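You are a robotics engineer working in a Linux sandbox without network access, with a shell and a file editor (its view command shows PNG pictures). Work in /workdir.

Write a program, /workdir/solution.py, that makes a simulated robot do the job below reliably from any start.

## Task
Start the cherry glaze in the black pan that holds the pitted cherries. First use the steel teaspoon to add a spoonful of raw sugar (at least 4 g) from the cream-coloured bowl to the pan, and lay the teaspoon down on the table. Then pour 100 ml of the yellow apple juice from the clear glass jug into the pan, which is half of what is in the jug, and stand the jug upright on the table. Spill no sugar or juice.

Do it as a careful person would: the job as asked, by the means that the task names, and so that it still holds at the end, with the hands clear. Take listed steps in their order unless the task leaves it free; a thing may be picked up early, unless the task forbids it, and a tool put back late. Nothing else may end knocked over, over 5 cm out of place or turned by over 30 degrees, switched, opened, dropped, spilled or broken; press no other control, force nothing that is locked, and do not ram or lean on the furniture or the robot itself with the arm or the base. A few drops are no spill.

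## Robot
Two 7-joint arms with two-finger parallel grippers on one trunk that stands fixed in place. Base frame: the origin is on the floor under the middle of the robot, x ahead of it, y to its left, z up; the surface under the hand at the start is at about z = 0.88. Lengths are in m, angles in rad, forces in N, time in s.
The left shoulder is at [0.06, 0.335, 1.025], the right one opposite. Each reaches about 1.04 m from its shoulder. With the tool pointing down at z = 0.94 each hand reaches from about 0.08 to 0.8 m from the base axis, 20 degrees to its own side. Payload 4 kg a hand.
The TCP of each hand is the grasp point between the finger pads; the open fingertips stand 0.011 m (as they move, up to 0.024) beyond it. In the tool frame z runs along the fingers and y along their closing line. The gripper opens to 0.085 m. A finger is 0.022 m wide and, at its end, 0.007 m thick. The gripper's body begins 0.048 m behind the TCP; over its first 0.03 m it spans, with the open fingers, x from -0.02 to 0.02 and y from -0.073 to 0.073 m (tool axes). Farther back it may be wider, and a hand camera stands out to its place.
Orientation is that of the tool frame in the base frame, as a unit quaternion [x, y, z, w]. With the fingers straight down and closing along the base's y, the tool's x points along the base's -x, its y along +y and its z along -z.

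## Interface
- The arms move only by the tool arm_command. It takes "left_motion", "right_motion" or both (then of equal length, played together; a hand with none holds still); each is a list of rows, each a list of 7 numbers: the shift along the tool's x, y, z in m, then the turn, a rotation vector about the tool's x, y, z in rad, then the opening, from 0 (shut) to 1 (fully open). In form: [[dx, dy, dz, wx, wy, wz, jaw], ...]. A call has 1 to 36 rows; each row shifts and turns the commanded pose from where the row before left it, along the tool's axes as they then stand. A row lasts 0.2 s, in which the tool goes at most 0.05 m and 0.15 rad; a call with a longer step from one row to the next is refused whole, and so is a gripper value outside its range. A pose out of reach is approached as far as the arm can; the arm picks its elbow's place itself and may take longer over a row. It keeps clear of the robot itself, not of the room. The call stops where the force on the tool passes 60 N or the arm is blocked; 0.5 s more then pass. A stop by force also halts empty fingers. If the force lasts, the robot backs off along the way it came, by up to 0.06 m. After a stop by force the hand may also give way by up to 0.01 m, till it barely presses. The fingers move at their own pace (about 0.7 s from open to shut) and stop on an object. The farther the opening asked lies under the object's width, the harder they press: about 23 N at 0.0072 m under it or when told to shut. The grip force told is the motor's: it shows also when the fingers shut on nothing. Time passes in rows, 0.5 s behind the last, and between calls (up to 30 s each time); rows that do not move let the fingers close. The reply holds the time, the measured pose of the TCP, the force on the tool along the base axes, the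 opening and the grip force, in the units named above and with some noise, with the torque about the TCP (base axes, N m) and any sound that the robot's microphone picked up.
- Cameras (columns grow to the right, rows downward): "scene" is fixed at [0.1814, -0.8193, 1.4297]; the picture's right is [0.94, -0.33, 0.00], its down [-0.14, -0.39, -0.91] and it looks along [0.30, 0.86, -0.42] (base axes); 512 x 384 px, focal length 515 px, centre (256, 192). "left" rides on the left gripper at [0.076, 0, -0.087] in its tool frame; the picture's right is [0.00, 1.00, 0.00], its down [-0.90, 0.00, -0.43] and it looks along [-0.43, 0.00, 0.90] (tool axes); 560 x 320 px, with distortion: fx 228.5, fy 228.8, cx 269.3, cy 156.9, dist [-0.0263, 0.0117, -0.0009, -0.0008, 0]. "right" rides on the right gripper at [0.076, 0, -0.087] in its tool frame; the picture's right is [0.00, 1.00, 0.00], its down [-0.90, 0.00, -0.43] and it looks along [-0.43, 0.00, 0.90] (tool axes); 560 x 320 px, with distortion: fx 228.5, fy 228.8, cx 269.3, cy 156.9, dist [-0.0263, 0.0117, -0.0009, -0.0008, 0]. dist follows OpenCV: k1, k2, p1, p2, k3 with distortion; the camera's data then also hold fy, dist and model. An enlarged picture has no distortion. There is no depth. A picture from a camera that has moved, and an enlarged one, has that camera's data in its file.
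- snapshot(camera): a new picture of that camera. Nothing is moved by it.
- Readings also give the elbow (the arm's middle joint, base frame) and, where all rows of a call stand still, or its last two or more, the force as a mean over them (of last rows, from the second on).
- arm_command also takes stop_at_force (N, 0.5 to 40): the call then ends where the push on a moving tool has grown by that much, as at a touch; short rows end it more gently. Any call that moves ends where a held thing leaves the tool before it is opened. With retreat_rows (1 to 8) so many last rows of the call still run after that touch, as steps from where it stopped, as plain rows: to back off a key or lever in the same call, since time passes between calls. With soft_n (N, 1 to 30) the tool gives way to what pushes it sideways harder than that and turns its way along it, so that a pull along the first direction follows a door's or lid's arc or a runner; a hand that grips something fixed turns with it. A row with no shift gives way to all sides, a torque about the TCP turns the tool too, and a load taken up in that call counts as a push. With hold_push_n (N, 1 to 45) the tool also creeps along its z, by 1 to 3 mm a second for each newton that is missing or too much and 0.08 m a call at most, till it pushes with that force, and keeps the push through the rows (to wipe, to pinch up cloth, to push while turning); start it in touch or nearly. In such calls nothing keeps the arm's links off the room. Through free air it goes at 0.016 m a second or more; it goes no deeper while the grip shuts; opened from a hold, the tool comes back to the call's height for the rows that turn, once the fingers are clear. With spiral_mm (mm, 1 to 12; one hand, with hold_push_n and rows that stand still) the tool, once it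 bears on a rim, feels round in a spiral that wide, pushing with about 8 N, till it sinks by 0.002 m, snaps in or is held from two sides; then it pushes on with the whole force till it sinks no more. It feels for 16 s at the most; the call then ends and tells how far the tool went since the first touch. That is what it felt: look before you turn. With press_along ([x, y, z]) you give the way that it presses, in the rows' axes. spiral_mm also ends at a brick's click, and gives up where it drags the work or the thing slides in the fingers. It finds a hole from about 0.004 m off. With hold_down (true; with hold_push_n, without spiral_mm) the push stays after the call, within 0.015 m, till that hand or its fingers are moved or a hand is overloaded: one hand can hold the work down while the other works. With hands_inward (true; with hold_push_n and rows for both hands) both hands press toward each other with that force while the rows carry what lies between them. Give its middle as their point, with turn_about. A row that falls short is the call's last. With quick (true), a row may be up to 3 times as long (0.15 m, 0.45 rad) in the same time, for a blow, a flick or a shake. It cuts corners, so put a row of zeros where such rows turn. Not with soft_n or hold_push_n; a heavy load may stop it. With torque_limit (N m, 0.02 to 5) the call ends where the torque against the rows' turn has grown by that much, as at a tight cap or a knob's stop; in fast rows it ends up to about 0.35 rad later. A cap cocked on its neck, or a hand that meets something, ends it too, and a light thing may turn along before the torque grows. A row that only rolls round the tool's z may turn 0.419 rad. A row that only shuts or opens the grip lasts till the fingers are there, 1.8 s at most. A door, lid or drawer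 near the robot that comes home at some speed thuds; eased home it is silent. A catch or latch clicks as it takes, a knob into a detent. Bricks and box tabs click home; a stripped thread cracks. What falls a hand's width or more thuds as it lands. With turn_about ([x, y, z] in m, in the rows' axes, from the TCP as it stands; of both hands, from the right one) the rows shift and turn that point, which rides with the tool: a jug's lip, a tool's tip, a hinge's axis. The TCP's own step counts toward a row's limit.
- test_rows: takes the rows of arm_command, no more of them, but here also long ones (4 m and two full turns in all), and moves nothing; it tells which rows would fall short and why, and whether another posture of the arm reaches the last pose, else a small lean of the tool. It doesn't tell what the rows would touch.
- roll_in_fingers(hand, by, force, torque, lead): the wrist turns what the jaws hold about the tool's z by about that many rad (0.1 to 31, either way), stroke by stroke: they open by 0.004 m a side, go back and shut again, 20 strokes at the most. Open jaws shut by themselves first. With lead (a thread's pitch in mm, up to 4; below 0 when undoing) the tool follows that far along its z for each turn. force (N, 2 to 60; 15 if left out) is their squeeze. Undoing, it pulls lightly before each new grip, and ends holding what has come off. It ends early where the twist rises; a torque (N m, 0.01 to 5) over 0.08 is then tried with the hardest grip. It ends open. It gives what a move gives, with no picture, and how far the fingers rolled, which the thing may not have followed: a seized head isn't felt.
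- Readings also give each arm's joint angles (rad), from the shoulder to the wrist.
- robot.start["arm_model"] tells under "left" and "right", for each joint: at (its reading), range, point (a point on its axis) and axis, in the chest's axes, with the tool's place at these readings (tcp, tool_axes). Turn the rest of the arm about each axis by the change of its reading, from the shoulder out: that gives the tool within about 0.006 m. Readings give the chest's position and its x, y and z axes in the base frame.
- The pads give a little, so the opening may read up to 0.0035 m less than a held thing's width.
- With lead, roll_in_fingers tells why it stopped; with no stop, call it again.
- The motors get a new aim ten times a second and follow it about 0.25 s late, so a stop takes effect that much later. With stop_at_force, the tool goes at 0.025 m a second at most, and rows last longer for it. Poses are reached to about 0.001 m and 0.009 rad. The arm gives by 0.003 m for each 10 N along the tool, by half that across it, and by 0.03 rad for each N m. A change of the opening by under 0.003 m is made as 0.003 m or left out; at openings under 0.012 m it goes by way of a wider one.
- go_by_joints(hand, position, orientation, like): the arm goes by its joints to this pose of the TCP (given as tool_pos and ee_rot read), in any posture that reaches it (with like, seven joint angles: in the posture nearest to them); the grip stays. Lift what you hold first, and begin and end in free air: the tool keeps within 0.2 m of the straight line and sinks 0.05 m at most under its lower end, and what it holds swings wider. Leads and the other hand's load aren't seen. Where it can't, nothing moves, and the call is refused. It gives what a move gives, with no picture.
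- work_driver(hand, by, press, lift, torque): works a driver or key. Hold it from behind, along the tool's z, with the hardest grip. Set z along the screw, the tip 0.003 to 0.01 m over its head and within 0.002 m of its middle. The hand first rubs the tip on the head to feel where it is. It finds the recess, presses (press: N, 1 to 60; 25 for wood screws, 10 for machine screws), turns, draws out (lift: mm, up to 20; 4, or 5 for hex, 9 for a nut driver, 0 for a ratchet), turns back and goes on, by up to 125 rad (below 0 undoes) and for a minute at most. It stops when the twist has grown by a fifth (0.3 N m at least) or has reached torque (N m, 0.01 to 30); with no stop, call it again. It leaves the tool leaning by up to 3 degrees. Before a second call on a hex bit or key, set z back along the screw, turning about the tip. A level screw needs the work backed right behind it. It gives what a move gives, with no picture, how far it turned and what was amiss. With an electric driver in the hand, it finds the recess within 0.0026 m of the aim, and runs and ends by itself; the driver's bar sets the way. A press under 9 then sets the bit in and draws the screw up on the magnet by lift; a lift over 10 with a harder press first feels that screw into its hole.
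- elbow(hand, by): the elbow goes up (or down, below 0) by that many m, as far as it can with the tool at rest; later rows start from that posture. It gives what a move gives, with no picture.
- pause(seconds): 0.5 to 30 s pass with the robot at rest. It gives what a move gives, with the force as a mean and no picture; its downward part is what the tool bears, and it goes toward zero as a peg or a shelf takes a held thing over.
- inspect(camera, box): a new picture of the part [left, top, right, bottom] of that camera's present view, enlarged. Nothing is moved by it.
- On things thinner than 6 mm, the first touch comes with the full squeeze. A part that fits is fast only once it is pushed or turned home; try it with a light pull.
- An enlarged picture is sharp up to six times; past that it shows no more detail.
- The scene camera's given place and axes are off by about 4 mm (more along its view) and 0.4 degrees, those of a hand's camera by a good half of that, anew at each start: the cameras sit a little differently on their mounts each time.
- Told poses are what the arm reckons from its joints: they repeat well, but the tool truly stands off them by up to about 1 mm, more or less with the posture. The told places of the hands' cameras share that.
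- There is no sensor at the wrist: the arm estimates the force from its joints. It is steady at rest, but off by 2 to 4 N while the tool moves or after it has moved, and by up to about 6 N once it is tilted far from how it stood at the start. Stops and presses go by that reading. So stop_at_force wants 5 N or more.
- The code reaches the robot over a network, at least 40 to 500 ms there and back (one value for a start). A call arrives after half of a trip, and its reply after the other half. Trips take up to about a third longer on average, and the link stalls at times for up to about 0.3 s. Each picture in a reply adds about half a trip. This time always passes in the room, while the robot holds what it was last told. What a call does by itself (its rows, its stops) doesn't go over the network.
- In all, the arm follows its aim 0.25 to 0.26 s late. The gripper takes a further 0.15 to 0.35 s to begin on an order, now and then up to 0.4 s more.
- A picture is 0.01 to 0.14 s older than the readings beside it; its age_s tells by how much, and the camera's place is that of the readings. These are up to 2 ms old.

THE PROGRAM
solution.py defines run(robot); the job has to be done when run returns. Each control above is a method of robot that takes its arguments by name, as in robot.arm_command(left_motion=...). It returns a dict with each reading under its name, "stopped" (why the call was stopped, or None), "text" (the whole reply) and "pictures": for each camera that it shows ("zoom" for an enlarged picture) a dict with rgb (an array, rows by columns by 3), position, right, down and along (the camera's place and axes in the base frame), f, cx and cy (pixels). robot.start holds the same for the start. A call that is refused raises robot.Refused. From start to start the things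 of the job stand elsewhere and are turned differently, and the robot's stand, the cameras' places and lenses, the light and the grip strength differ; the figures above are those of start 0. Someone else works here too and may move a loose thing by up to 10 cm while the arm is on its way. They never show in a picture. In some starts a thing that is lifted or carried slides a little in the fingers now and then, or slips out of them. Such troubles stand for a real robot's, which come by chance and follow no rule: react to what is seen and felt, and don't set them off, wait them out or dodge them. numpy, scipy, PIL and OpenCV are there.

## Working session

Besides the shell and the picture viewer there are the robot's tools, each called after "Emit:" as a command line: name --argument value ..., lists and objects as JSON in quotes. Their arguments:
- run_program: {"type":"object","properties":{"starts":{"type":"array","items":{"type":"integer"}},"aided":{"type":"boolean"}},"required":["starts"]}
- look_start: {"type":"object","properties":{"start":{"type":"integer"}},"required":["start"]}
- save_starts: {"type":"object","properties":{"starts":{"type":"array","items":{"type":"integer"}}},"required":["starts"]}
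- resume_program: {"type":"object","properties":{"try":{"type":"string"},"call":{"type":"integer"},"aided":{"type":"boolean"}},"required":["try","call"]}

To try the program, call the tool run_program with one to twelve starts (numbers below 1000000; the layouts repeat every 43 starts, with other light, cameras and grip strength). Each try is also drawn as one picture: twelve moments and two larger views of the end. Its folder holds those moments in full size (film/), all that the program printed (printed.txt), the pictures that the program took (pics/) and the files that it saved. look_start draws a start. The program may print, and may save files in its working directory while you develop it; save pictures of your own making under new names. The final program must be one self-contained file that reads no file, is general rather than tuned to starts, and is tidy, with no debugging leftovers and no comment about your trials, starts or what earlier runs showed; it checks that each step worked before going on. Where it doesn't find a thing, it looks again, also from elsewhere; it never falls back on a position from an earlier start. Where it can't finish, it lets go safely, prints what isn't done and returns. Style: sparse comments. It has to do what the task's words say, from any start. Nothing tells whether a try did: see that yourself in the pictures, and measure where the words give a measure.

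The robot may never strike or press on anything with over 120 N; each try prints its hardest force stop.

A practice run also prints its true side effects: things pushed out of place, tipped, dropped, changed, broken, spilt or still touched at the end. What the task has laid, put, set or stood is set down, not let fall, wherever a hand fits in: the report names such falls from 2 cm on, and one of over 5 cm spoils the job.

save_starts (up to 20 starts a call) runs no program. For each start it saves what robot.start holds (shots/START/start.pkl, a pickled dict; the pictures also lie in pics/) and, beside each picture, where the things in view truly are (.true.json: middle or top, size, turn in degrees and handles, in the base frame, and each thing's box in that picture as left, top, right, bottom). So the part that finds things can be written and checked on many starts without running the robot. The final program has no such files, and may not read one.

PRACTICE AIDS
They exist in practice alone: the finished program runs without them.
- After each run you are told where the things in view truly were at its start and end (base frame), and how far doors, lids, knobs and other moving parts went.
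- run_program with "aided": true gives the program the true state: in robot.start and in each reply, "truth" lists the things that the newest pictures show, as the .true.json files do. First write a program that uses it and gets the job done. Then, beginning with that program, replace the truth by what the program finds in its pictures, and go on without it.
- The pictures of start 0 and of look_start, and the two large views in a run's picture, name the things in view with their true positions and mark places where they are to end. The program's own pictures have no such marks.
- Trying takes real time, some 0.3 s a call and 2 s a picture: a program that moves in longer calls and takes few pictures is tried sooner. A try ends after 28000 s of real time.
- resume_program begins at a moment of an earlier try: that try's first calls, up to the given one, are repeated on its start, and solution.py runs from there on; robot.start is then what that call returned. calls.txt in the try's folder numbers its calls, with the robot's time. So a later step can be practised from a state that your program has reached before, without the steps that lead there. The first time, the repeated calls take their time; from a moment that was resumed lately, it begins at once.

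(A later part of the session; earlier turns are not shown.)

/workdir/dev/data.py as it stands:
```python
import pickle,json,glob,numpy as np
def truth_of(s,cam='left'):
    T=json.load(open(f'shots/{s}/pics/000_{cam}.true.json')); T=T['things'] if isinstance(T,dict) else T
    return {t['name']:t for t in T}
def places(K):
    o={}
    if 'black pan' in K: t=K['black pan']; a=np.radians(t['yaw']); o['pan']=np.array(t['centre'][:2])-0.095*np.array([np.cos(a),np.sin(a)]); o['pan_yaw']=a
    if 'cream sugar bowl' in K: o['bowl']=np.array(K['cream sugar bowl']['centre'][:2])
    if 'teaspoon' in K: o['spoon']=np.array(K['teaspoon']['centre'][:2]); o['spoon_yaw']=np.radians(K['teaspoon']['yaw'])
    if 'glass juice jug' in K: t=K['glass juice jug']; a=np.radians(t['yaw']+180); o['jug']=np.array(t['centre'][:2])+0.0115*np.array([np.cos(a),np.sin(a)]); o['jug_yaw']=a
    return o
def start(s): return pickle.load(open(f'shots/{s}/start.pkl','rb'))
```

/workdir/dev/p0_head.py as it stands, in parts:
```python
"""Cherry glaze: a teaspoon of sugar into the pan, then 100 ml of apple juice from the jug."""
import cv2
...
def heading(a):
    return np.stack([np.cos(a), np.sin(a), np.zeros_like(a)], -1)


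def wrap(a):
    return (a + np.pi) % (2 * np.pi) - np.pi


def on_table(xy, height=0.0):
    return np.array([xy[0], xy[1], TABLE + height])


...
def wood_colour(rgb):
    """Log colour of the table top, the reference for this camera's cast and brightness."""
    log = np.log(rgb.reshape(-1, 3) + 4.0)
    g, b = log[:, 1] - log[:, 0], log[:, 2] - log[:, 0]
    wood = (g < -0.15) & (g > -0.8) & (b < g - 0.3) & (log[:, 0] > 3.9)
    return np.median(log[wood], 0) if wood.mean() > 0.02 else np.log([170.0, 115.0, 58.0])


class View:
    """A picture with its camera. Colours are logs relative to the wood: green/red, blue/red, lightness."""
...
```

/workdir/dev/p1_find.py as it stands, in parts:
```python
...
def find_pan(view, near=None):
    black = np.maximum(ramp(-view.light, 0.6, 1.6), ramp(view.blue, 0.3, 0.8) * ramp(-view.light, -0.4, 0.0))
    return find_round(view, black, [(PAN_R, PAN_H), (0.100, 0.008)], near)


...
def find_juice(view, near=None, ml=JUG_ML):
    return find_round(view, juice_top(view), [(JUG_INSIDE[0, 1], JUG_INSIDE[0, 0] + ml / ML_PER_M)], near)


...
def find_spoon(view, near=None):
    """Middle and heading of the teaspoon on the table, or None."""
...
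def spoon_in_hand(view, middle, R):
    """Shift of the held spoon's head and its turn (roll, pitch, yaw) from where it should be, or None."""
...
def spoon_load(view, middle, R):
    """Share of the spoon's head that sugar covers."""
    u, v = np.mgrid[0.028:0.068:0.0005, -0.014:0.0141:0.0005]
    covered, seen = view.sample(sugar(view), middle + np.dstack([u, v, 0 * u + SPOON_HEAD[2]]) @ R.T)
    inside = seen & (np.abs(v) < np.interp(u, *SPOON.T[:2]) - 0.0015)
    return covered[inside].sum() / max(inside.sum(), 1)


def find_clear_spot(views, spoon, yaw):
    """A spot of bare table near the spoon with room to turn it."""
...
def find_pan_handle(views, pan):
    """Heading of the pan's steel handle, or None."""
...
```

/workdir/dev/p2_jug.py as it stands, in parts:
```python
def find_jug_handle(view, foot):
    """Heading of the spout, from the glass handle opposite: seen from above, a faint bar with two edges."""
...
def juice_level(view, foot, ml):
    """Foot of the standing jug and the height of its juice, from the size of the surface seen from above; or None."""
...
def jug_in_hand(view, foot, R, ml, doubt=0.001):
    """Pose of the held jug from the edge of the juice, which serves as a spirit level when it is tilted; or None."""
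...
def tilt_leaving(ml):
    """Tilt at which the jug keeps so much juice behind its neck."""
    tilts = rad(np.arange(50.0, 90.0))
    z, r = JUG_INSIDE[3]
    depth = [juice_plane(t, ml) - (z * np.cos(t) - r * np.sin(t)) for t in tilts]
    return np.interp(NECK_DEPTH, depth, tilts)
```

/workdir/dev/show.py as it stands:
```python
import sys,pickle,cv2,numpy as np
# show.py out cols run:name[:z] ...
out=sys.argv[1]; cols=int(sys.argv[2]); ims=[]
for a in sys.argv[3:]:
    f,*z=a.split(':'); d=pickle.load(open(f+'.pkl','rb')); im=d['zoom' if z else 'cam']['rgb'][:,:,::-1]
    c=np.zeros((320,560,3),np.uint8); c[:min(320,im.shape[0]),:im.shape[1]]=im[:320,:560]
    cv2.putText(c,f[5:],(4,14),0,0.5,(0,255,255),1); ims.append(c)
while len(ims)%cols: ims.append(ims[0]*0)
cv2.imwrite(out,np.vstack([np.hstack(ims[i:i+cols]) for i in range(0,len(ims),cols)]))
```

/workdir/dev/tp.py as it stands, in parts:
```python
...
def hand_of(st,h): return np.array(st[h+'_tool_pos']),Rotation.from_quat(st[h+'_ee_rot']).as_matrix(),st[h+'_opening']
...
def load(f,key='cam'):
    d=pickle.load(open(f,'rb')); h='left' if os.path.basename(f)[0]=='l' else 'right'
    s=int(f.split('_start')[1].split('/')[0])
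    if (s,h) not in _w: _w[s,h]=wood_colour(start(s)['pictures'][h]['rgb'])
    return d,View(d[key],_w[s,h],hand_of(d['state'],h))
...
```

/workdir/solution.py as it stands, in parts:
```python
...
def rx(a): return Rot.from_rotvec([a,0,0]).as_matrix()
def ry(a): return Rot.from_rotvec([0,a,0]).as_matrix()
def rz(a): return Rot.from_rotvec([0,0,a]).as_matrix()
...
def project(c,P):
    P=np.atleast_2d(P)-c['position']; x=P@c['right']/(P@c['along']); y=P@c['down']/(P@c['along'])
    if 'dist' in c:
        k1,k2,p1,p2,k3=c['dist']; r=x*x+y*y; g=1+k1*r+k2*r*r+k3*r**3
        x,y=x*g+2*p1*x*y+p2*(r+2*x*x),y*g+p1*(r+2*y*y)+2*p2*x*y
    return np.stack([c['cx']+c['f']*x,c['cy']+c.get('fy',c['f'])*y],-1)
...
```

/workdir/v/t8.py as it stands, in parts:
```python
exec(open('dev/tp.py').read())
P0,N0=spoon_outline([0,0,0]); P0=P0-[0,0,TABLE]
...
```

```bash
cd /workdir; cat > v/t2.py <<'EOF'
exec(open('dev/tp.py').read())
for name in ('l_held','l_back'):
  for f in sorted(glob.glob('runs/02[01]*/%s.pkl'%name)):
    d,v=load(f); p,R,g=hand_of(d['state'],'left'); pts,Rts=d['held']; o=p+R@pts; Q=R@Rts
    r=spoon_in_hand(v,o,Q); s=d['known']['teaspoon']; off=Q.T@(np.array(s['centre'])-o-Q@[0,0,0.007])*1000
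    print(f[5:-4].replace('start',''),'gap %.1f'%(g*1000),'true',off,s['tilt'],'fit',None if r is None else (Q.T@r[0]*1000,np.degrees(r[1])))
EOF
python3 v/t2.py | sed 's/array//g'
```

```text
020_0/l_held gap 8.1 true [-0.  -0.4 -0.1] 1 fit (([0.3, 3.2, 2.4]), ([-6.4, -1.5, -0.2]))
020_11/l_held gap 8.0 true [ 0.3 -0.  -0.1] 1 fit (([ 0.7, -2.7, -0.1]), ([-1.7,  0.2, -0.6]))
020_19/l_held gap 8.2 true [ 0.6 -0.1 -0.3] 1 fit (([1.3, 0.2, 2.4]), ([-2.9, -1.6, -1.4]))
020_22/l_held gap 8.1 true [-0.  -0.3 -0.1] 3 fit (([-1. , -2.4, -1.1]), ([-8.9,  0.9, -0.8]))
020_24/l_held gap 8.0 true [-0.3  0.5 -0.1] 0 fit (([0.4, 1.8, 2.8]), ([-4.1, -2.1,  0.7]))
020_27/l_held gap 8.1 true [-0.3  0.1  0.1] 18 fit (([-0.9,  3.5,  0.1]), ([19.3,  0.2,  2.8]))
020_28/l_held gap 8.0 true [ 0.5 -0.9  0. ] 2 fit (([ 1.4, -1.1,  1.5]), ([-4.6, -0.2, -0.4]))
020_3/l_held gap 7.9 true [-0.3  0.1 -0.1] 3 fit (([-0.1,  0.7, -3.2]), ([0.8, 2.9, 1.2]))
020_36/l_held gap 7.9 true [-0.4  0.6  1.5] 0 fit (([2.3, 3.4, 0.4]), ([-1.3, -0.3, -0.7]))
020_41/l_held gap 8.0 true [-0.2  1.4 -0.1] 1 fit (([-3.5,  2.9, -2.9]), ([-4.7,  2.5, -0.3]))
020_5/l_held gap 8.0 true [-0.4 -0.2  0.1] 1 fit (([-2.1, -2. , -1.2]), ([-1.8,  0.9, -0.5]))
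020_9/l_held gap 0.0 true [ -3.9  -3.7 -63.2] 18 fit (([ 0.8, -0.5, -4.3]), ([35.8,  2.9,  0.8]))
021_0/l_held gap 8.1 true [-0.1 -0.  -0.5] 1 fit (([-0.1,  3.5,  1.8]), ([-7. , -1.1, -0.5]))
021_11/l_held gap 8.0 true [0.2 0.5 0.3] 0 fit (([ 0.2, -2.2, -0.5]), ([ 0. ,  0.4, -0.3]))
021_12/l_held gap 8.0 true [-0.3  0.3 -0. ] 1 fit (([-3.2,  1.8, -0.6]), ([-5.5,  0.5, -0.7]))
021_13/l_held gap 0.0 true [-165.    96.3 -683.8] 12 fit None
021_19/l_held gap 8.2 true [ 0.1 -0.6  0.6] 4 fit (([ 1. , -0.4,  3.1]), ([-6.1, -2.2, -2.2]))
021_22/l_held gap 8.1 true [-0.4  0.5 -0.1] 1 fit (([-0.7, -1. , -1.5]), ([-7.7,  1.1, -0.1]))
021_24/l_held gap 8.0 true [-0.2  0.1 -0.5] 1 fit (([0.5, 1.4, 2.9]), ([-7.1, -2.1,  0.5]))
021_27/l_held gap 8.1 true [ 0.9 -0.9  0. ] 2 fit (([ 0.1,  1.5, -1.2]), ([-6.4,  0.7, -0.3]))
021_28/l_held gap 8.0 true [-0.  -0.6 -0.4] 2 fit (([ 1.3, -1.4,  1.7]), ([-6.3, -1.2, -1.2]))
021_3/l_held gap 7.9 true [0.1 0.5 0.5] 1 fit (([ 0.4,  0.3, -2. ]), ([1.4, 1.8, 0.4]))
021_36/l_held gap 7.9 true [ 0.7 -0.2  0.5] 2 fit (([ 2.8,  2.6, -0.8]), ([-4.1,  0.9, -0.7]))
021_41/l_held gap 8.0 true [ 0.6 -0.1 -0. ] 16 fit (([-2.1,  3.4, -2. ]), ([14. ,  1.7,  2.1]))
020_0/l_back gap 8.1 true [ 0.6 -0.7 -0.1] 3 fit (([0.3, 2.4, 2.6]), ([-7.9, -1.6, -0.8]))
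020_11/l_back gap 8.0 true [ 0.2 -0.5  0. ] 3 fit (([ 1.1, -3.7,  1.3]), ([-6.5, -1. , -0.5]))
020_19/l_back gap 8.2 true [-0.7 -0.6 -0.4] 1 fit (([ 0.7, -0.6,  2.4]), ([-2.6, -1.7, -1.5]))
020_22/l_back gap 7.7 true [-3.5 -0.1 -1.6] 5 fit (([-3.8, -1.5, -7.8]), ([ 2.3,  5.7, -0.5]))
020_24/l_back gap 8.0 true [-0.4  0.3 -0.1] 1 fit (([0.4, 1.9, 2.9]), ([-7.8, -2.1,  0.7]))
020_27/l_back gap 2.8 true [-0.8  1.7  1.1] 92 fit None
020_28/l_back gap 7.6 true [-3.5 -0.5 -0.5] 4 fit (([-3.2, -0.1, -0.7]), ([0.1, 0.8, 0.3]))
020_3/l_back gap 7.9 true [-0.7 -0.4  0.7] 2 fit (([-0.5,  0.6, -0.7]), ([0. , 0.8, 1.1]))
020_36/l_back gap 7.7 true [-7.2  0.  -2.4] 8 fit (([-4.2,  3.4, -7.9]), ([-3. ,  6.6, -0.5]))
020_41/l_back gap 8.0 true [-0.3  0.9 -0.9] 3 fit (([-3.1,  2.8, -6.3]), ([-5. ,  5.1, -0. ]))
020_5/l_back gap 0.0 true [ -70.3  -12.7 -100.5] 13 fit None
020_9/l_back gap 0.0 true [  -4.5   -2.9 -100.6] 18 fit None
021_0/l_back gap 8.1 true [0.1 0.  0.4] 4 fit (([0.3, 3. , 3.1]), ([-9.5, -2.1, -1.2]))
021_11/l_back gap 8.0 true [-0.5  0.6  0.5] 0 fit (([ 0.5, -2.2,  0.3]), ([-1. , -0.2, -0.3]))
021_12/l_back gap 8.0 true [-1.   0.1  0.1] 2 fit (([-3.9,  1.6,  0.2]), ([-7.9, -0.1, -0.7]))
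021_13/l_back gap 0.0 true [-145.8   82.7 -979.5] 0 fit None
021_19/l_back gap 8.2 true [ 0.2 -0.6 -0.2] 6 fit (([ 0.7, -1. ,  3.2]), ([-7.4, -2.3, -2.4]))
021_22/l_back gap 7.7 true [-2.9 -0.1 -1.2] 5 fit (([-2.9, -0.9, -7.5]), ([ 2.1,  5.8, -0.4]))
021_24/l_back gap 8.0 true [ 0.2  0.  -0.2] 1 fit (([0.3, 1.3, 3.7]), ([-6.3, -2.7,  0.4]))
021_27/l_back gap 8.1 true [ 1.  -1.  -0.6] 14 fit (([ 0.1, -0.5, -3.4]), ([-16.9,   2.9,  -2.4]))
021_28/l_back gap 8.0 true [-0.2 -1.1  0.4] 3 fit (([ 0.7, -1.3,  0.1]), ([-5.2, -0. , -0.8]))
021_3/l_back gap 7.9 true [-0.1 -0.2 -0.6] 0 fit (([ 0.4, -0. , -1.9]), ([0.4, 1.7, 0.3]))
021_36/l_back gap 7.9 true [-0.8  0.2 -0.7] 4 fit (([ 1.4,  3. , -3.7]), ([-4.4,  3.2, -0.2]))
021_41/l_back gap 2.9 true [-0.5  1.9  0.9] 92 fit None
```

```bash
cd /workdir; python3 -c "
exec(open('dev/data.py').read())
for r in ['020_start27','021_start41','020_start5','020_start9','021_start27']:
    out=[]
    for n in ['l_survey','l_spoon_hi0','l_spoon_lo0','l_spoon_hi1','l_spoon_lo1','l_held','l_back','l_laid']:
        try: d=pickle.load(open(f'runs/{r}/{n}.pkl','rb'))
        except: continue
        s=d['known']['teaspoon']; out.append((n[2:],s['tilt'],s['foot_top_z'],s['yaw']))
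    print(r,out); print(open(f'runs/{r}/log.txt').read().split('\n')[:2])
T=[]
for k in range(60):
    K={}
    for c in ('scene','left','right'): K.update(truth_of(k,c))
    T.append(K['teaspoon']['tilt'])
print(T)
"; python3 dev/show.py v/a.png 2 runs/020_start5/l_laid runs/020_start9/l_laid runs/020_start27/l_laid runs/021_start41/l_laid runs/020_start27/l_held runs/021_start41/l_held
```

```text
020_start27 [('survey', 0, [0.88, 0.894], 105.0), ('spoon_hi0', 0, [0.88, 0.894], 105.0), ('spoon_lo0', 18, [0.876, 0.899], 104.0), ('spoon_hi1', 18, [0.876, 0.899], 104.0), ('spoon_lo1', 18, [0.876, 0.899], 104.0), ('held', 18, [0.976, 1.0], 106.0), ('back', 92, [0.969, 1.008], 114.0), ('laid', 18, [0.876, 0.899], 125.0)]
['touch [ 0.0005 -0.0003 -0.0001]', 'grip 0.0081 27.2 [0.9, -1.2, -0.2]']
021_start41 [('survey', 0, [0.88, 0.894], 148.0), ('spoon_hi0', 0, [0.88, 0.894], 148.0), ('spoon_lo0', 18, [0.876, 0.899], 148.0), ('spoon_hi1', 18, [0.876, 0.899], 148.0), ('spoon_lo1', 18, [0.876, 0.899], 148.0), ('held', 16, [0.975, 0.999], 153.0), ('back', 92, [0.972, 1.004], 161.0), ('laid', 18, [0.876, 0.899], 172.0)]
['touch [0.0006 0.0004 0.0003]', 'grip 0.008 22.6 [-1.1, -1.8, 0.8]']
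020_start5 [('survey', 0, [0.88, 0.894], 101.0), ('spoon_hi0', 0, [0.88, 0.894], 101.0), ('spoon_lo0', 0, [0.88, 0.894], 101.0), ('held', 1, [0.979, 0.995], 101.0), ('back', 13, [0.877, 0.898], 63.0), ('laid', 13, [0.877, 0.898], 63.0)]
['touch [ 0.0003 -0.0004  0.0002]', 'grip 0.008 21.9 [0.1, 0.6, -1.0]']
020_start9 [('survey', 0, [0.88, 0.894], -31.0), ('spoon_hi0', 0, [0.88, 0.894], -31.0), ('spoon_lo0', 0, [0.88, 0.894], -31.0), ('held', 18, [0.876, 0.899], -31.0), ('back', 18, [0.876, 0.899], -31.0), ('laid', 0, [0.88, 0.894], -33.0)]
['touch [ 0.0007 -0.0004  0.0007]', 'grip 0.008 42.8 [0.2, 0.1, 0.7]']
021_start27 [('survey', 0, [0.88, 0.894], 105.0), ('spoon_hi0', 0, [0.88, 0.894], 105.0), ('spoon_lo0', 0, [0.88, 0.894], 106.0), ('spoon_hi1', 0, [0.88, 0.894], 106.0), ('spoon_lo1', 0, [0.88, 0.894], 106.0), ('held', 2, [0.98, 0.995], 106.0), ('back', 14, [0.972, 1.0], 104.0), ('laid', 13, [0.877, 0.898], 103.0)]
['touch [ 0.0002 -0.     -0.0001]', 'grip 0.0081 27.3 [0.6, -1.2, 0.8]']
[1, 0, 0, 0, 0, 0, 0, 0, 0, 0, 0, 0, 0, 0, 0, 0, 0, 0, 0, 0, 0, 0, 0, 0, 0, 0, 0, 0, 0, 0, 0, 0, 0, 0, 0, 0, 0, 0, 0, 0, 0, 0, 0, 1, 0, 0, 0, 0, 0, 0, 0, 0, 0, 0, 0, 0, 0, 0, 0, 0]
```

View /workdir/v/a.png

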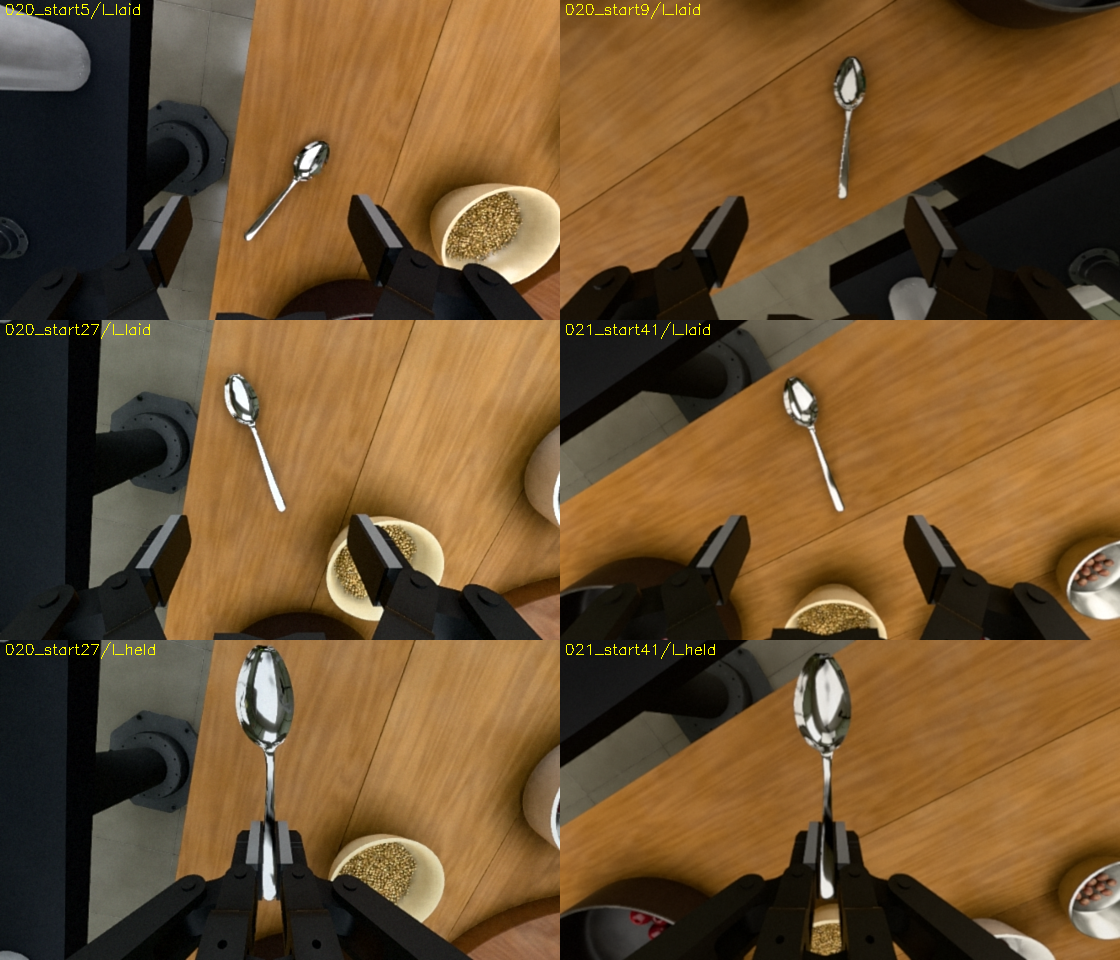

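```bash
cd /workdir; tail -n 2 runs/021_start3/solution.py | tail -n 1 | cut -c1-700
cat > dev/p3_arm.py <<'EOF'


# ---------------------------------------------------------------- arms

# A hold is the tool's pose in the frame of what it holds, with x ahead and z up.
FLIP = np.diag([1.0, -1.0, -1.0])
LEANING = ry(rad(-10)) @ FLIP
BARE_HOLD = (np.zeros(3), FLIP)
SPOON_HOLD = (np.array([SPOON_GRIP[0], 0, 0.002]) - 0.0235 * LEANING[:, 2], LEANING)
JUG_HOLD = (JUG_GRIP - 0.024 * LEANING[:, 2], LEANING)

LOOKOUTS = {
    "left": [(on_table(xy, 0.29), rz(np.pi)) for xy in [(0.40, 0.28), (0.50, 0.36), (0.44, 0.12), (0.36, 0.44), (0.33, 0.30)]],
    "right": [(on_table(xy, 0.28), rz(rad(120)) @ ry(rad(-5))) for xy in [(0.48, -0.34), (0.58, -0.30), (0.50, -0.48), (0.42, -0.22)]]}
LEAST_YAW = {"left": rad(147), "right": rad(-147)}  # each wrist turns once round from there


class Retry(Exception):
    """A step has not worked."""


class Arm:
    """Poses are those of the thing that the hand holds or reaches for."""

    def __init__(self, robot, side, rows_per_call):
        self.robot, self.side, self.rows_per_call = robot, side, rows_per_call
        self.wood = wood_colour(robot.start["pictures"][side]["rgb"])
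        self.hold, self.jaw = BARE_HOLD, 1.0
        self.read(robot.start)

    def read(self, reply):
        self.p = np.array(reply[self.side + "_tool_pos"])
        self.R = Rotation.from_quat(reply[self.side + "_ee_rot"]).as_matrix()
        self.gap = reply[self.side + "_opening"]

    def pose(self):
        R = self.R @ self.hold[1].T
        return self.p - R @ self.hold[0], R

    def holds_at(self, origin, R):
        self.hold = (R.T @ (self.p - origin), R.T @ self.R)

    def laden(self):
        return self.jaw == 0 and self.gap > 0.0015

    def wait(self, seconds):
        self.read(self.robot.pause(seconds=seconds))

    def send(self, rows, **options):
        try:
            reply = self.robot.arm_command(**{self.side + "_motion": [[*map(float, row), self.jaw] for row in rows]}, **options)
        except self.robot.Refused as refusal:
            self.wait(0.5)
            raise Retry(f"a move was refused: {refusal}")
        self.read(reply)
        return reply["stopped"]

    def grip(self, jaw):
        self.jaw = jaw
        self.send(np.zeros((3, 6)))

    def move(self, way, step=0.03, turn=0.13, touch=None):
        """Passes through the poses by at most step and turn a row. With touch, tells whether that force ended it."""
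        origin, R = self.pose()
        poses = []
        for target, Q in way:
            spin = Rotation.from_matrix(R.T @ Q).as_rotvec()
            count = int(max(np.linalg.norm(target - origin) / step, np.linalg.norm(spin) / turn)) + 1
            poses += [(origin + share * (target - origin), R @ Rotation.from_rotvec(share * spin).as_matrix())
                      for share in np.arange(1, count + 1) / count]
            origin, R = target, Q
        for first in range(0, len(poses), self.rows_per_call):
            rows, p, T = [], self.p, self.R
            for origin, R in poses[first:first + self.rows_per_call]:
                q, Q = origin + R @ self.hold[0], R @ self.hold[1]
                rows.append([*T.T @ (q - p), *Rotation.from_matrix(T.T @ Q).as_rotvec()])
                p, T = q, Q
            stopped = self.send(rows, **({"stop_at_force": touch} if touch else {}))
            if stopped and not touch:
                raise Retry(stopped)
            if stopped:
                return True
        return False

    def miss(self, origin, R):
        now, Q = self.pose()
        return max(np.linalg.norm(now - origin), 0.07 * Rotation.from_matrix(Q.T @ R).magnitude())

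    def go(self, origin, R, **pace):
        """Goes to a pose, turning the way round that the wrist allows, and makes sure that it got there."""
        start, Q = self.pose()
        yaws = [(np.arctan2(-M[0, 1], M[1, 1]) - LEAST_YAW[self.side]) % (2 * np.pi) for M in (Q, R)]
        count = int(abs(yaws[1] - yaws[0]) / rad(60)) + 1
        self.move([(origin + share * (start - origin), rz(share * (yaws[0] - yaws[1])) @ R)
                   for share in np.arange(count)[::-1] / count], **pace)
        if self.miss(origin, R) > 0.0015:
            self.move([(origin, R)], **pace)
        if self.miss(origin, R) > 0.014:
            raise Retry(f"the {self.side} hand falls short")

    def rise_to(self, height):
        origin, R = self.pose()
        if origin[2] < TABLE + height - 0.005:
            self.move([(on_table(origin, height), R)], step=0.02)

    def touch_down(self, depth, step):
        origin, R = self.pose()
        return self.move([(on_table(origin, -depth), R)], step=step, touch=6)

    def look(self):
        picture = self.robot.snapshot(camera=self.side)["pictures"][self.side]
        return View(picture, self.wood, (self.p, self.R, self.gap))

    def look_closer(self, view, point, radius):
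        corners = view.project([point + side * radius * (view.axes[0] + view.axes[1]) for side in (-1, 1)])
        box = corners.clip(0, view.clear.shape[::-1]).astype(int).ravel().tolist()
        picture = self.robot.inspect(camera=self.side, box=box)["pictures"]["zoom"]
        return View(picture, self.wood, (self.p, self.R, self.gap))

    def search(self, **finders):
        """Looks from one lookout after the other till all things are found. Returns them and the views."""
        self.hold, self.jaw = BARE_HOLD, 1.0
        found, views = dict.fromkeys(finders), []
        for lookout in LOOKOUTS[self.side]:
            self.go(*lookout)
            views.append(self.look())
            found = {name: finders[name](views[-1]) if thing is None else thing for name, thing in found.items()}
            missing = [name for name, thing in found.items() if thing is None]
            if not missing:
                return *found.values(), views
        raise Retry(f"cannot find the {' or the '.join(missing)}")
EOF
cat > dev/p4_job.py <<'EOF'


# ---------------------------------------------------------------- sugar

SCOOP_YAW = -105
# The spoon's tip in the bowl: past the middle, height, pitch in degrees.
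SCOOP = [(-0.018, 0.013, 55), (0.006, 0.010, 38), (0.026, 0.014, 26), (0.034, 0.028, 14), (0.034, 0.055, 0), (0.034, 0.085, 0)]
# The edge of the spoon's head from the pan's foot, then yaw, pitch and roll: out over the side, the rest over the tip.
SPRINKLE = [((0.055, 0.02, 0.075), -95, 3, 8), ((0.072, 0.02, 0.068), -90, 8, 16), ((0.084, 0.015, 0.065), -90, 10, 22),
            ((0.086, 0, 0.063), -90, 18, 35), ((0.084, -0.015, 0.063), -90, 28, 48), ((0.080, -0.017, 0.063), -92, 42, 62)]
TIP_OUT = [((0, -0.01, 0.075), -115, 20, 0), ((0, 0, 0.058), -130, 45, 0), ((0, 0, 0.058), -150, 72, 0)]
FULL_SPOON, EMPTY_SPOON = 0.45, 0.15


def spoon_pose(point, place, yaw, pitch=0, roll=0):
    R = rz(rad(yaw)) @ ry(rad(pitch)) @ rx(rad(roll))
    return place - R @ point, R


def tip_over(vessel, past, height, pitch=0):
    return spoon_pose(SPOON_TIP, vessel + past * heading(rad(SCOOP_YAW)) + height * UP, SCOOP_YAW, pitch)


class Sugar:
    name = "add a spoonful of sugar to the pan"
    tool = "lay the teaspoon on the table"

    def __init__(self, left, right):
        self.arm, self.other = left, right
        self.done, self.put_away, self.spot = False, True, None

    def work(self):
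        self.other.go(*LOOKOUTS["right"][0])
        spoon, bowl, pan, views = self.arm.search(teaspoon=find_spoon, bowl=find_bowl, pan=find_pan)
        spoon = self.reach(*spoon)
        self.spot = find_clear_spot(views, *spoon)
        self.pick_up()
        for _ in range(4):
            bowl = self.hover(find_bowl, bowl, 0.036)
            self.arm.move([tip_over(bowl, -0.015, 0.08, 35)])
            self.arm.go(*tip_over(bowl, -0.022, 0.048, 55), step=0.02)
            self.arm.move([tip_over(bowl, *point) for point in SCOOP], step=0.004, turn=0.05)
            if self.load() < FULL_SPOON:
                continue
            pan = self.hover(find_pan, pan, 0.03)
            full = self.load() >= FULL_SPOON
            self.empty_into(pan)
            if full:
                self.done = True
                return
        raise Retry("the teaspoon does not fill")

    def reach(self, middle, yaw):
        """Comes down over the spoon, and starts afresh from higher up whenever it lies elsewhere."""
        arm, low = self.arm, False
        arm.hold = SPOON_HOLD
        for _ in range(10):
            arm.jaw = 0.5 if low else 1.0
            arm.go(*self.grasp(middle, yaw, 0.03 if low else 0.10))
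            seen = find_spoon(arm.look(), middle)
            if seen is None and not low:
                break
            stays = seen is not None and np.linalg.norm(seen[0] - middle) < 0.012 and abs(wrap(seen[1] - yaw)) < rad(8)
            middle, yaw = seen or (middle, yaw)
            if stays and low:
                arm.jaw = 0.3
                arm.go(*self.grasp(middle, yaw, 0.005))
                return middle, yaw
            if low:
                arm.rise_to(0.10)
            low = stays
        raise Retry("the teaspoon is not where it was")

    @staticmethod
    def grasp(middle, yaw, height):
        """Pose for the grip on the handle, a little off the ends of the wrist's turn."""
        turned = LEAST_YAW["left"] + np.clip((yaw - LEAST_YAW["left"]) % (2 * np.pi), rad(4), rad(356))
        return middle + (rz(yaw) - rz(turned)) @ SPOON_GRIP + height * UP, rz(turned)

    def pick_up(self):
        arm = self.arm
        arm.wait(0.5)
        arm.touch_down(0.003, step=0.0006)
        middle, R = arm.pose()
        arm.move([(on_table(middle, np.clip(middle[2] - TABLE, -0.0015, 0.0015) + 0.0008), R)])
        self.put_away = False
        arm.grip(0)
        if not 0.006 < arm.gap < 0.0105:
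            arm.grip(0.3)
            raise Retry("the fingers missed the teaspoon's handle")
        middle, R = arm.pose()
        arm.holds_at(on_table(middle), R)
        lift = 0.012 if np.linalg.norm(self.spot - middle) < 0.13 else 0.075
        arm.move([(middle + lift * UP, R), (self.spot + lift * UP, R)], step=0.012)
        arm.go(self.spot + 0.012 * UP, rz(rad(SCOOP_YAW)))
        middle, R = arm.pose()
        seen = spoon_in_hand(arm.look(), middle, R)
        if seen is None or arm.gap < 0.006:
            raise Retry("the teaspoon has slipped")
        shift, (roll, pitch, _) = seen
        if not rad(-12) < roll < rad(6) or abs(pitch) > rad(6):
            arm.holds_at(middle, R @ rx(roll))
            raise Retry("the teaspoon sits askew in the fingers")
        arm.holds_at(middle + shift * [1, 1, 0], R)
        arm.rise_to(0.075)

    def hover(self, find, vessel, past):
        """Holds the spoon level over a vessel and finds that anew."""
        for height in (0.085, 0.085, 0.13, 0.13):
            self.arm.go(*tip_over(vessel, past, height), step=0.012)
            seen = find(self.arm.look(), vessel)
            if seen is not None and np.linalg.norm(seen - vessel) < 0.02:
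                return seen
            vessel = vessel if seen is None else seen
        raise Retry("the bowl or the pan is not where it was")

    def load(self):
        if self.arm.gap < 0.006:
            raise Retry("the teaspoon has slipped")
        return spoon_load(self.arm.look(), *self.arm.pose())

    def empty_into(self, pan):
        for way in (SPRINKLE, TIP_OUT):
            poses = [spoon_pose(SPOON_EDGE, pan + place, *angles) for place, *angles in way]
            self.arm.move(poses, step=0.005, turn=0.04)
            self.arm.wait(0.5)
            self.arm.move([(poses[2][0] + 0.015 * UP, poses[2][1]), tip_over(pan, 0.03, 0.085)])
            if spoon_load(self.arm.look(), *self.arm.pose()) < EMPTY_SPOON:
                return
        raise Retry("sugar stays on the teaspoon")

    def put_down(self):
        arm = self.arm
        if arm.laden():
            if np.linalg.norm((arm.pose()[0] - self.spot)[:2]) > 0.01:
                arm.rise_to(0.075)
                arm.go(self.spot + 0.075 * UP, rz(rad(SCOOP_YAW)), step=0.02)
            arm.go(self.spot + 0.012 * UP, rz(rad(SCOOP_YAW)), step=0.02)
            arm.wait(0.5)
            arm.touch_down(0.004, step=0.0008)
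        if arm.jaw == 0:
            arm.grip(0.22)
        if arm.hold is not BARE_HOLD:
            arm.rise_to(0.10)
        if self.done:
            arm.search(teaspoon=find_spoon)
            self.put_away = True


# ---------------------------------------------------------------- juice

WATCH = (on_table((0.47, 0.40), 0.28), rx(rad(-30)) @ rz(np.pi))  # the left hand's view of the pan
# The jug on its way: its lip from the pan's middle, yaw and tilt in degrees, height of its lowest point.
APPROACH = [((0.075, -0.10), 105, 0, 0.015), ((0.03, -0.05), 125, 30, 0.052),
            ((-0.03, -0.025), 145, 48, 0.066), ((-0.05, -0.02), 150, 58, 0.066)]
STAND_OFF = -0.065 * LEANING[:, 2]
SHORT_ML = 8.0


def jug_pose(pan, swing, lip, yaw, tilt, height):
    R = rz(swing + rad(yaw)) @ ry(rad(tilt))
    return on_table(pan + rz(swing) @ [*lip, 0] - R @ JUG_LIP, height + JUG_R * np.sin(rad(tilt))), R


def plan_approach(foot, R, pan, handle):
    """Poses that take the jug to the pan as low as the pan and its handle allow, and the swing that avoids the handle."""
    swing = 0.0 if handle is None else np.interp(np.degrees(wrap(handle)), [-87, -55, -54, -22], rad([0, 32, -32, 0]))
    path = np.linspace(foot, jug_pose(pan, swing, *APPROACH[0])[0], 20)[:, :2] - pan[:2]
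    height = 0.015 if np.linalg.norm(path, axis=1).min() > PAN_R + JUG_R + 0.008 else PAN_H + 0.015
    bar = None if handle is None else np.linspace(PAN_R, PAN_REACH, 20)[:, None] * heading(handle)[:2]
    if bar is None or np.linalg.norm(path[:, None] - bar, axis=-1).min() < JUG_R + 0.016:
        height = 0.125
    way = [jug_pose(pan, swing, lip, yaw, tilt, max(low, height) if tilt < 40 else low) for lip, yaw, tilt, low in APPROACH]
    return [(foot + height * UP, R)] + way, swing


class Juice:
    name = f"pour {POUR_ML:.0f} ml of juice into the pan"
    tool = "stand the jug on the table"

    def __init__(self, left, right):
        self.arm, self.other = right, left
        self.done, self.put_away = False, True
        self.full, self.ml, self.floor, self.tipped = JUG_ML, JUG_ML, None, False
        self.way_back = []

    def work(self):
        arm = self.arm
        self.other.hold = BARE_HOLD
        self.other.go(*WATCH)
        foot, views = arm.search(jug=lambda view: find_juice(view, ml=self.ml))
        foot, R = self.reach(foot)
        if self.done:
            return
        pan = self.see_pan(views[-1])
        way, swing = plan_approach(foot, R, pan, find_pan_handle(views, pan))
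        self.put_away = False
        arm.grip(0)
        if not 0.009 < arm.gap < 0.015:
            raise Retry("the fingers missed the jug's handle")
        arm.holds_at(foot, R)
        self.grasp = arm.hold
        for stage, pose in enumerate(way):
            self.way_back = way[:stage][::-1] if stage > 1 else []
            arm.go(*pose, step=0.012 if stage else 0.005, turn=0.06)
            view = self.check_hold(0.011)
            if stage == 1 and np.linalg.norm(self.see_pan(view) - pan) > 0.012:
                raise Retry("the pan has moved")
        self.pour(lambda tilt: jug_pose(pan, swing, *APPROACH[-1][:2], tilt, APPROACH[-1][3]))

    def see_pan(self, view):
        for source in (self.other.look(), view):
            pan = find_pan(source)
            if pan is not None:
                return pan
        pan, _ = self.other.search(pan=find_pan)
        self.other.go(*WATCH)
        return pan

    def reach(self, foot):
        """Brings the open fingers down beside the jug's handle, once two looks agree on where that is."""
        arm, yaw = self.arm, np.pi / 2
        arm.hold, arm.jaw = JUG_HOLD, 0.6
        for _ in range(8):
            arm.go(foot + rz(yaw) @ STAND_OFF, rz(yaw))
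            view = arm.look()
            seen = find_juice(view, foot, self.ml)
            if seen is None:
                break
            moved, foot = np.linalg.norm(seen - foot), seen
            if moved > 0.012:
                continue
            spout = find_jug_handle(arm.look_closer(view, foot + 0.1 * UP, 0.1), foot)
            if spout is None or abs(wrap(spout - yaw)) > rad(6):
                yaw = yaw - rad(100) if spout is None else spout
                continue
            R = rz(spout)
            if arm.move([(foot + R @ STAND_OFF, R), (foot, R)], step=0.005, touch=12):
                raise Retry("the fingers met something above the jug's handle")
            seen = self.gauge(foot)
            if np.linalg.norm(seen - foot) > 0.006:
                break
            arm.go(seen, R)
            return seen, R
        raise Retry("the jug is not where it was")

    def gauge(self, foot):
        """Reads the juice's level from above. Its fall over a pour tells how much went into the pan."""
        seen = juice_level(self.arm.look(), foot, self.ml)
        if seen is None:
            raise Retry("the juice's level cannot be seen")
        foot, level = seen
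        rough = (level - JUG_INSIDE[0, 0]) * ML_PER_M
        if self.floor is None and abs(rough - JUG_ML) > 30:
            self.full = self.ml = rough
        if self.tipped:
            self.ml = (level - self.floor) * ML_PER_M
        self.floor, self.tipped = level - self.ml / ML_PER_M, False
        self.done = self.full - self.ml > POUR_ML - SHORT_ML
        return foot

    def check_hold(self, limit):
        """Follows a small slide of the jug in the fingers; a larger one calls for a new grip."""
        arm = self.arm
        arm.wait(0.5)
        view, (foot, R) = arm.look(), arm.pose()
        seen = jug_in_hand(view, foot, R, self.ml, doubt=15 if self.tipped else 0.001)
        if seen is None or arm.gap < 0.008:
            raise Retry("the jug has slipped")
        slide = seen[0] + seen[1] @ JUG_MIDDLE - foot - R @ JUG_MIDDLE
        if np.linalg.norm(slide) > 0.004 or Rotation.from_matrix(R.T @ seen[1]).magnitude() > rad(2):
            arm.holds_at(*seen)
        middles = [T.T @ (JUG_MIDDLE - p) for p, T in (self.grasp, arm.hold)]
        if np.linalg.norm(middles[1] - middles[0]) > limit:
            raise Retry("the jug has slid in the fingers")
        return view

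    def pour(self, tilted):
        """Tilts the jug till the juice behind its neck is what has to stay, and lets the stream run out."""
        keep = self.full - POUR_ML
        first, last = np.degrees([tilt_leaving(self.ml), tilt_leaving(keep)])
        self.ml, self.tipped = keep, True
        self.arm.move([tilted(max(first - 2, APPROACH[-1][2]))], turn=0.03)
        self.arm.move([tilted(last)], turn=0.015)
        for _ in range(2):
            self.arm.wait(2)
        self.arm.move([tilted(APPROACH[-1][2])], turn=0.045)

    def put_down(self):
        arm = self.arm
        if arm.laden():
            arm.move(self.way_back, step=0.02, turn=0.1)
            self.way_back = []
            for _ in range(2):
                if arm.pose()[0][2] > TABLE + 0.004:
                    arm.touch_down(0.012, step=0.002)
        if arm.jaw == 0:
            arm.grip(0.6)
        if arm.hold is not BARE_HOLD:
            foot, R = arm.pose()
            try:
                if self.tipped:
                    self.gauge(foot)
                self.put_away = True
            finally:
                arm.move([(foot + R @ STAND_OFF, R), (foot + R @ STAND_OFF + [-0.03, 0, 0.04], R)])


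def run(robot):
    left, right = Arm(robot, "left", 36), Arm(robot, "right", 9)
    steps = [Sugar(left, right), Juice(left, right)]
    for step in steps:
        for _ in range(7):
            for action in (step.work, step.put_down):
                try:
                    action()
                except Retry as trouble:
                    print(f"Trouble: {trouble}")
            if step.done:
                break
        if not step.done:
            break
    undone = [text for step in steps for text, done in ((step.name, step.done), (step.tool, step.put_away)) if not done]
    print(f"Not done: {'; '.join(undone)}" if undone else f"Done, with {steps[1].full - steps[1].ml:.0f} ml of juice poured")
EOF
```

```text
VAR={0: ('B', (0.02, -0.035), 120, 0.01), 22: ('B', (-0.05, -0.035), 160, 0.01), 41: ('B', (-0.05, 0.0), 145, 0.03), 19: ('B', (0.02, -0.035), 120, 0.03), 12: ('B', (-0.05, -0.035), 160, 0.03), 3: ('B', (-0.05, 0.0), 145, 0.01), 28: ('B', (0.005, 0.06), 140, 0.03), 36: ('N', (-0.05, -0.035), 160, 0.01), 11: ('N', (-0.05, -0.035), 160, 0.03), 13: ('N', (0.005, 0.06), 140, 0.03), 27: ('N', (-0.05, 0.0), 145, 0.03), 24: ('N', (0.02, -0.035), 120, 0.03)}
```

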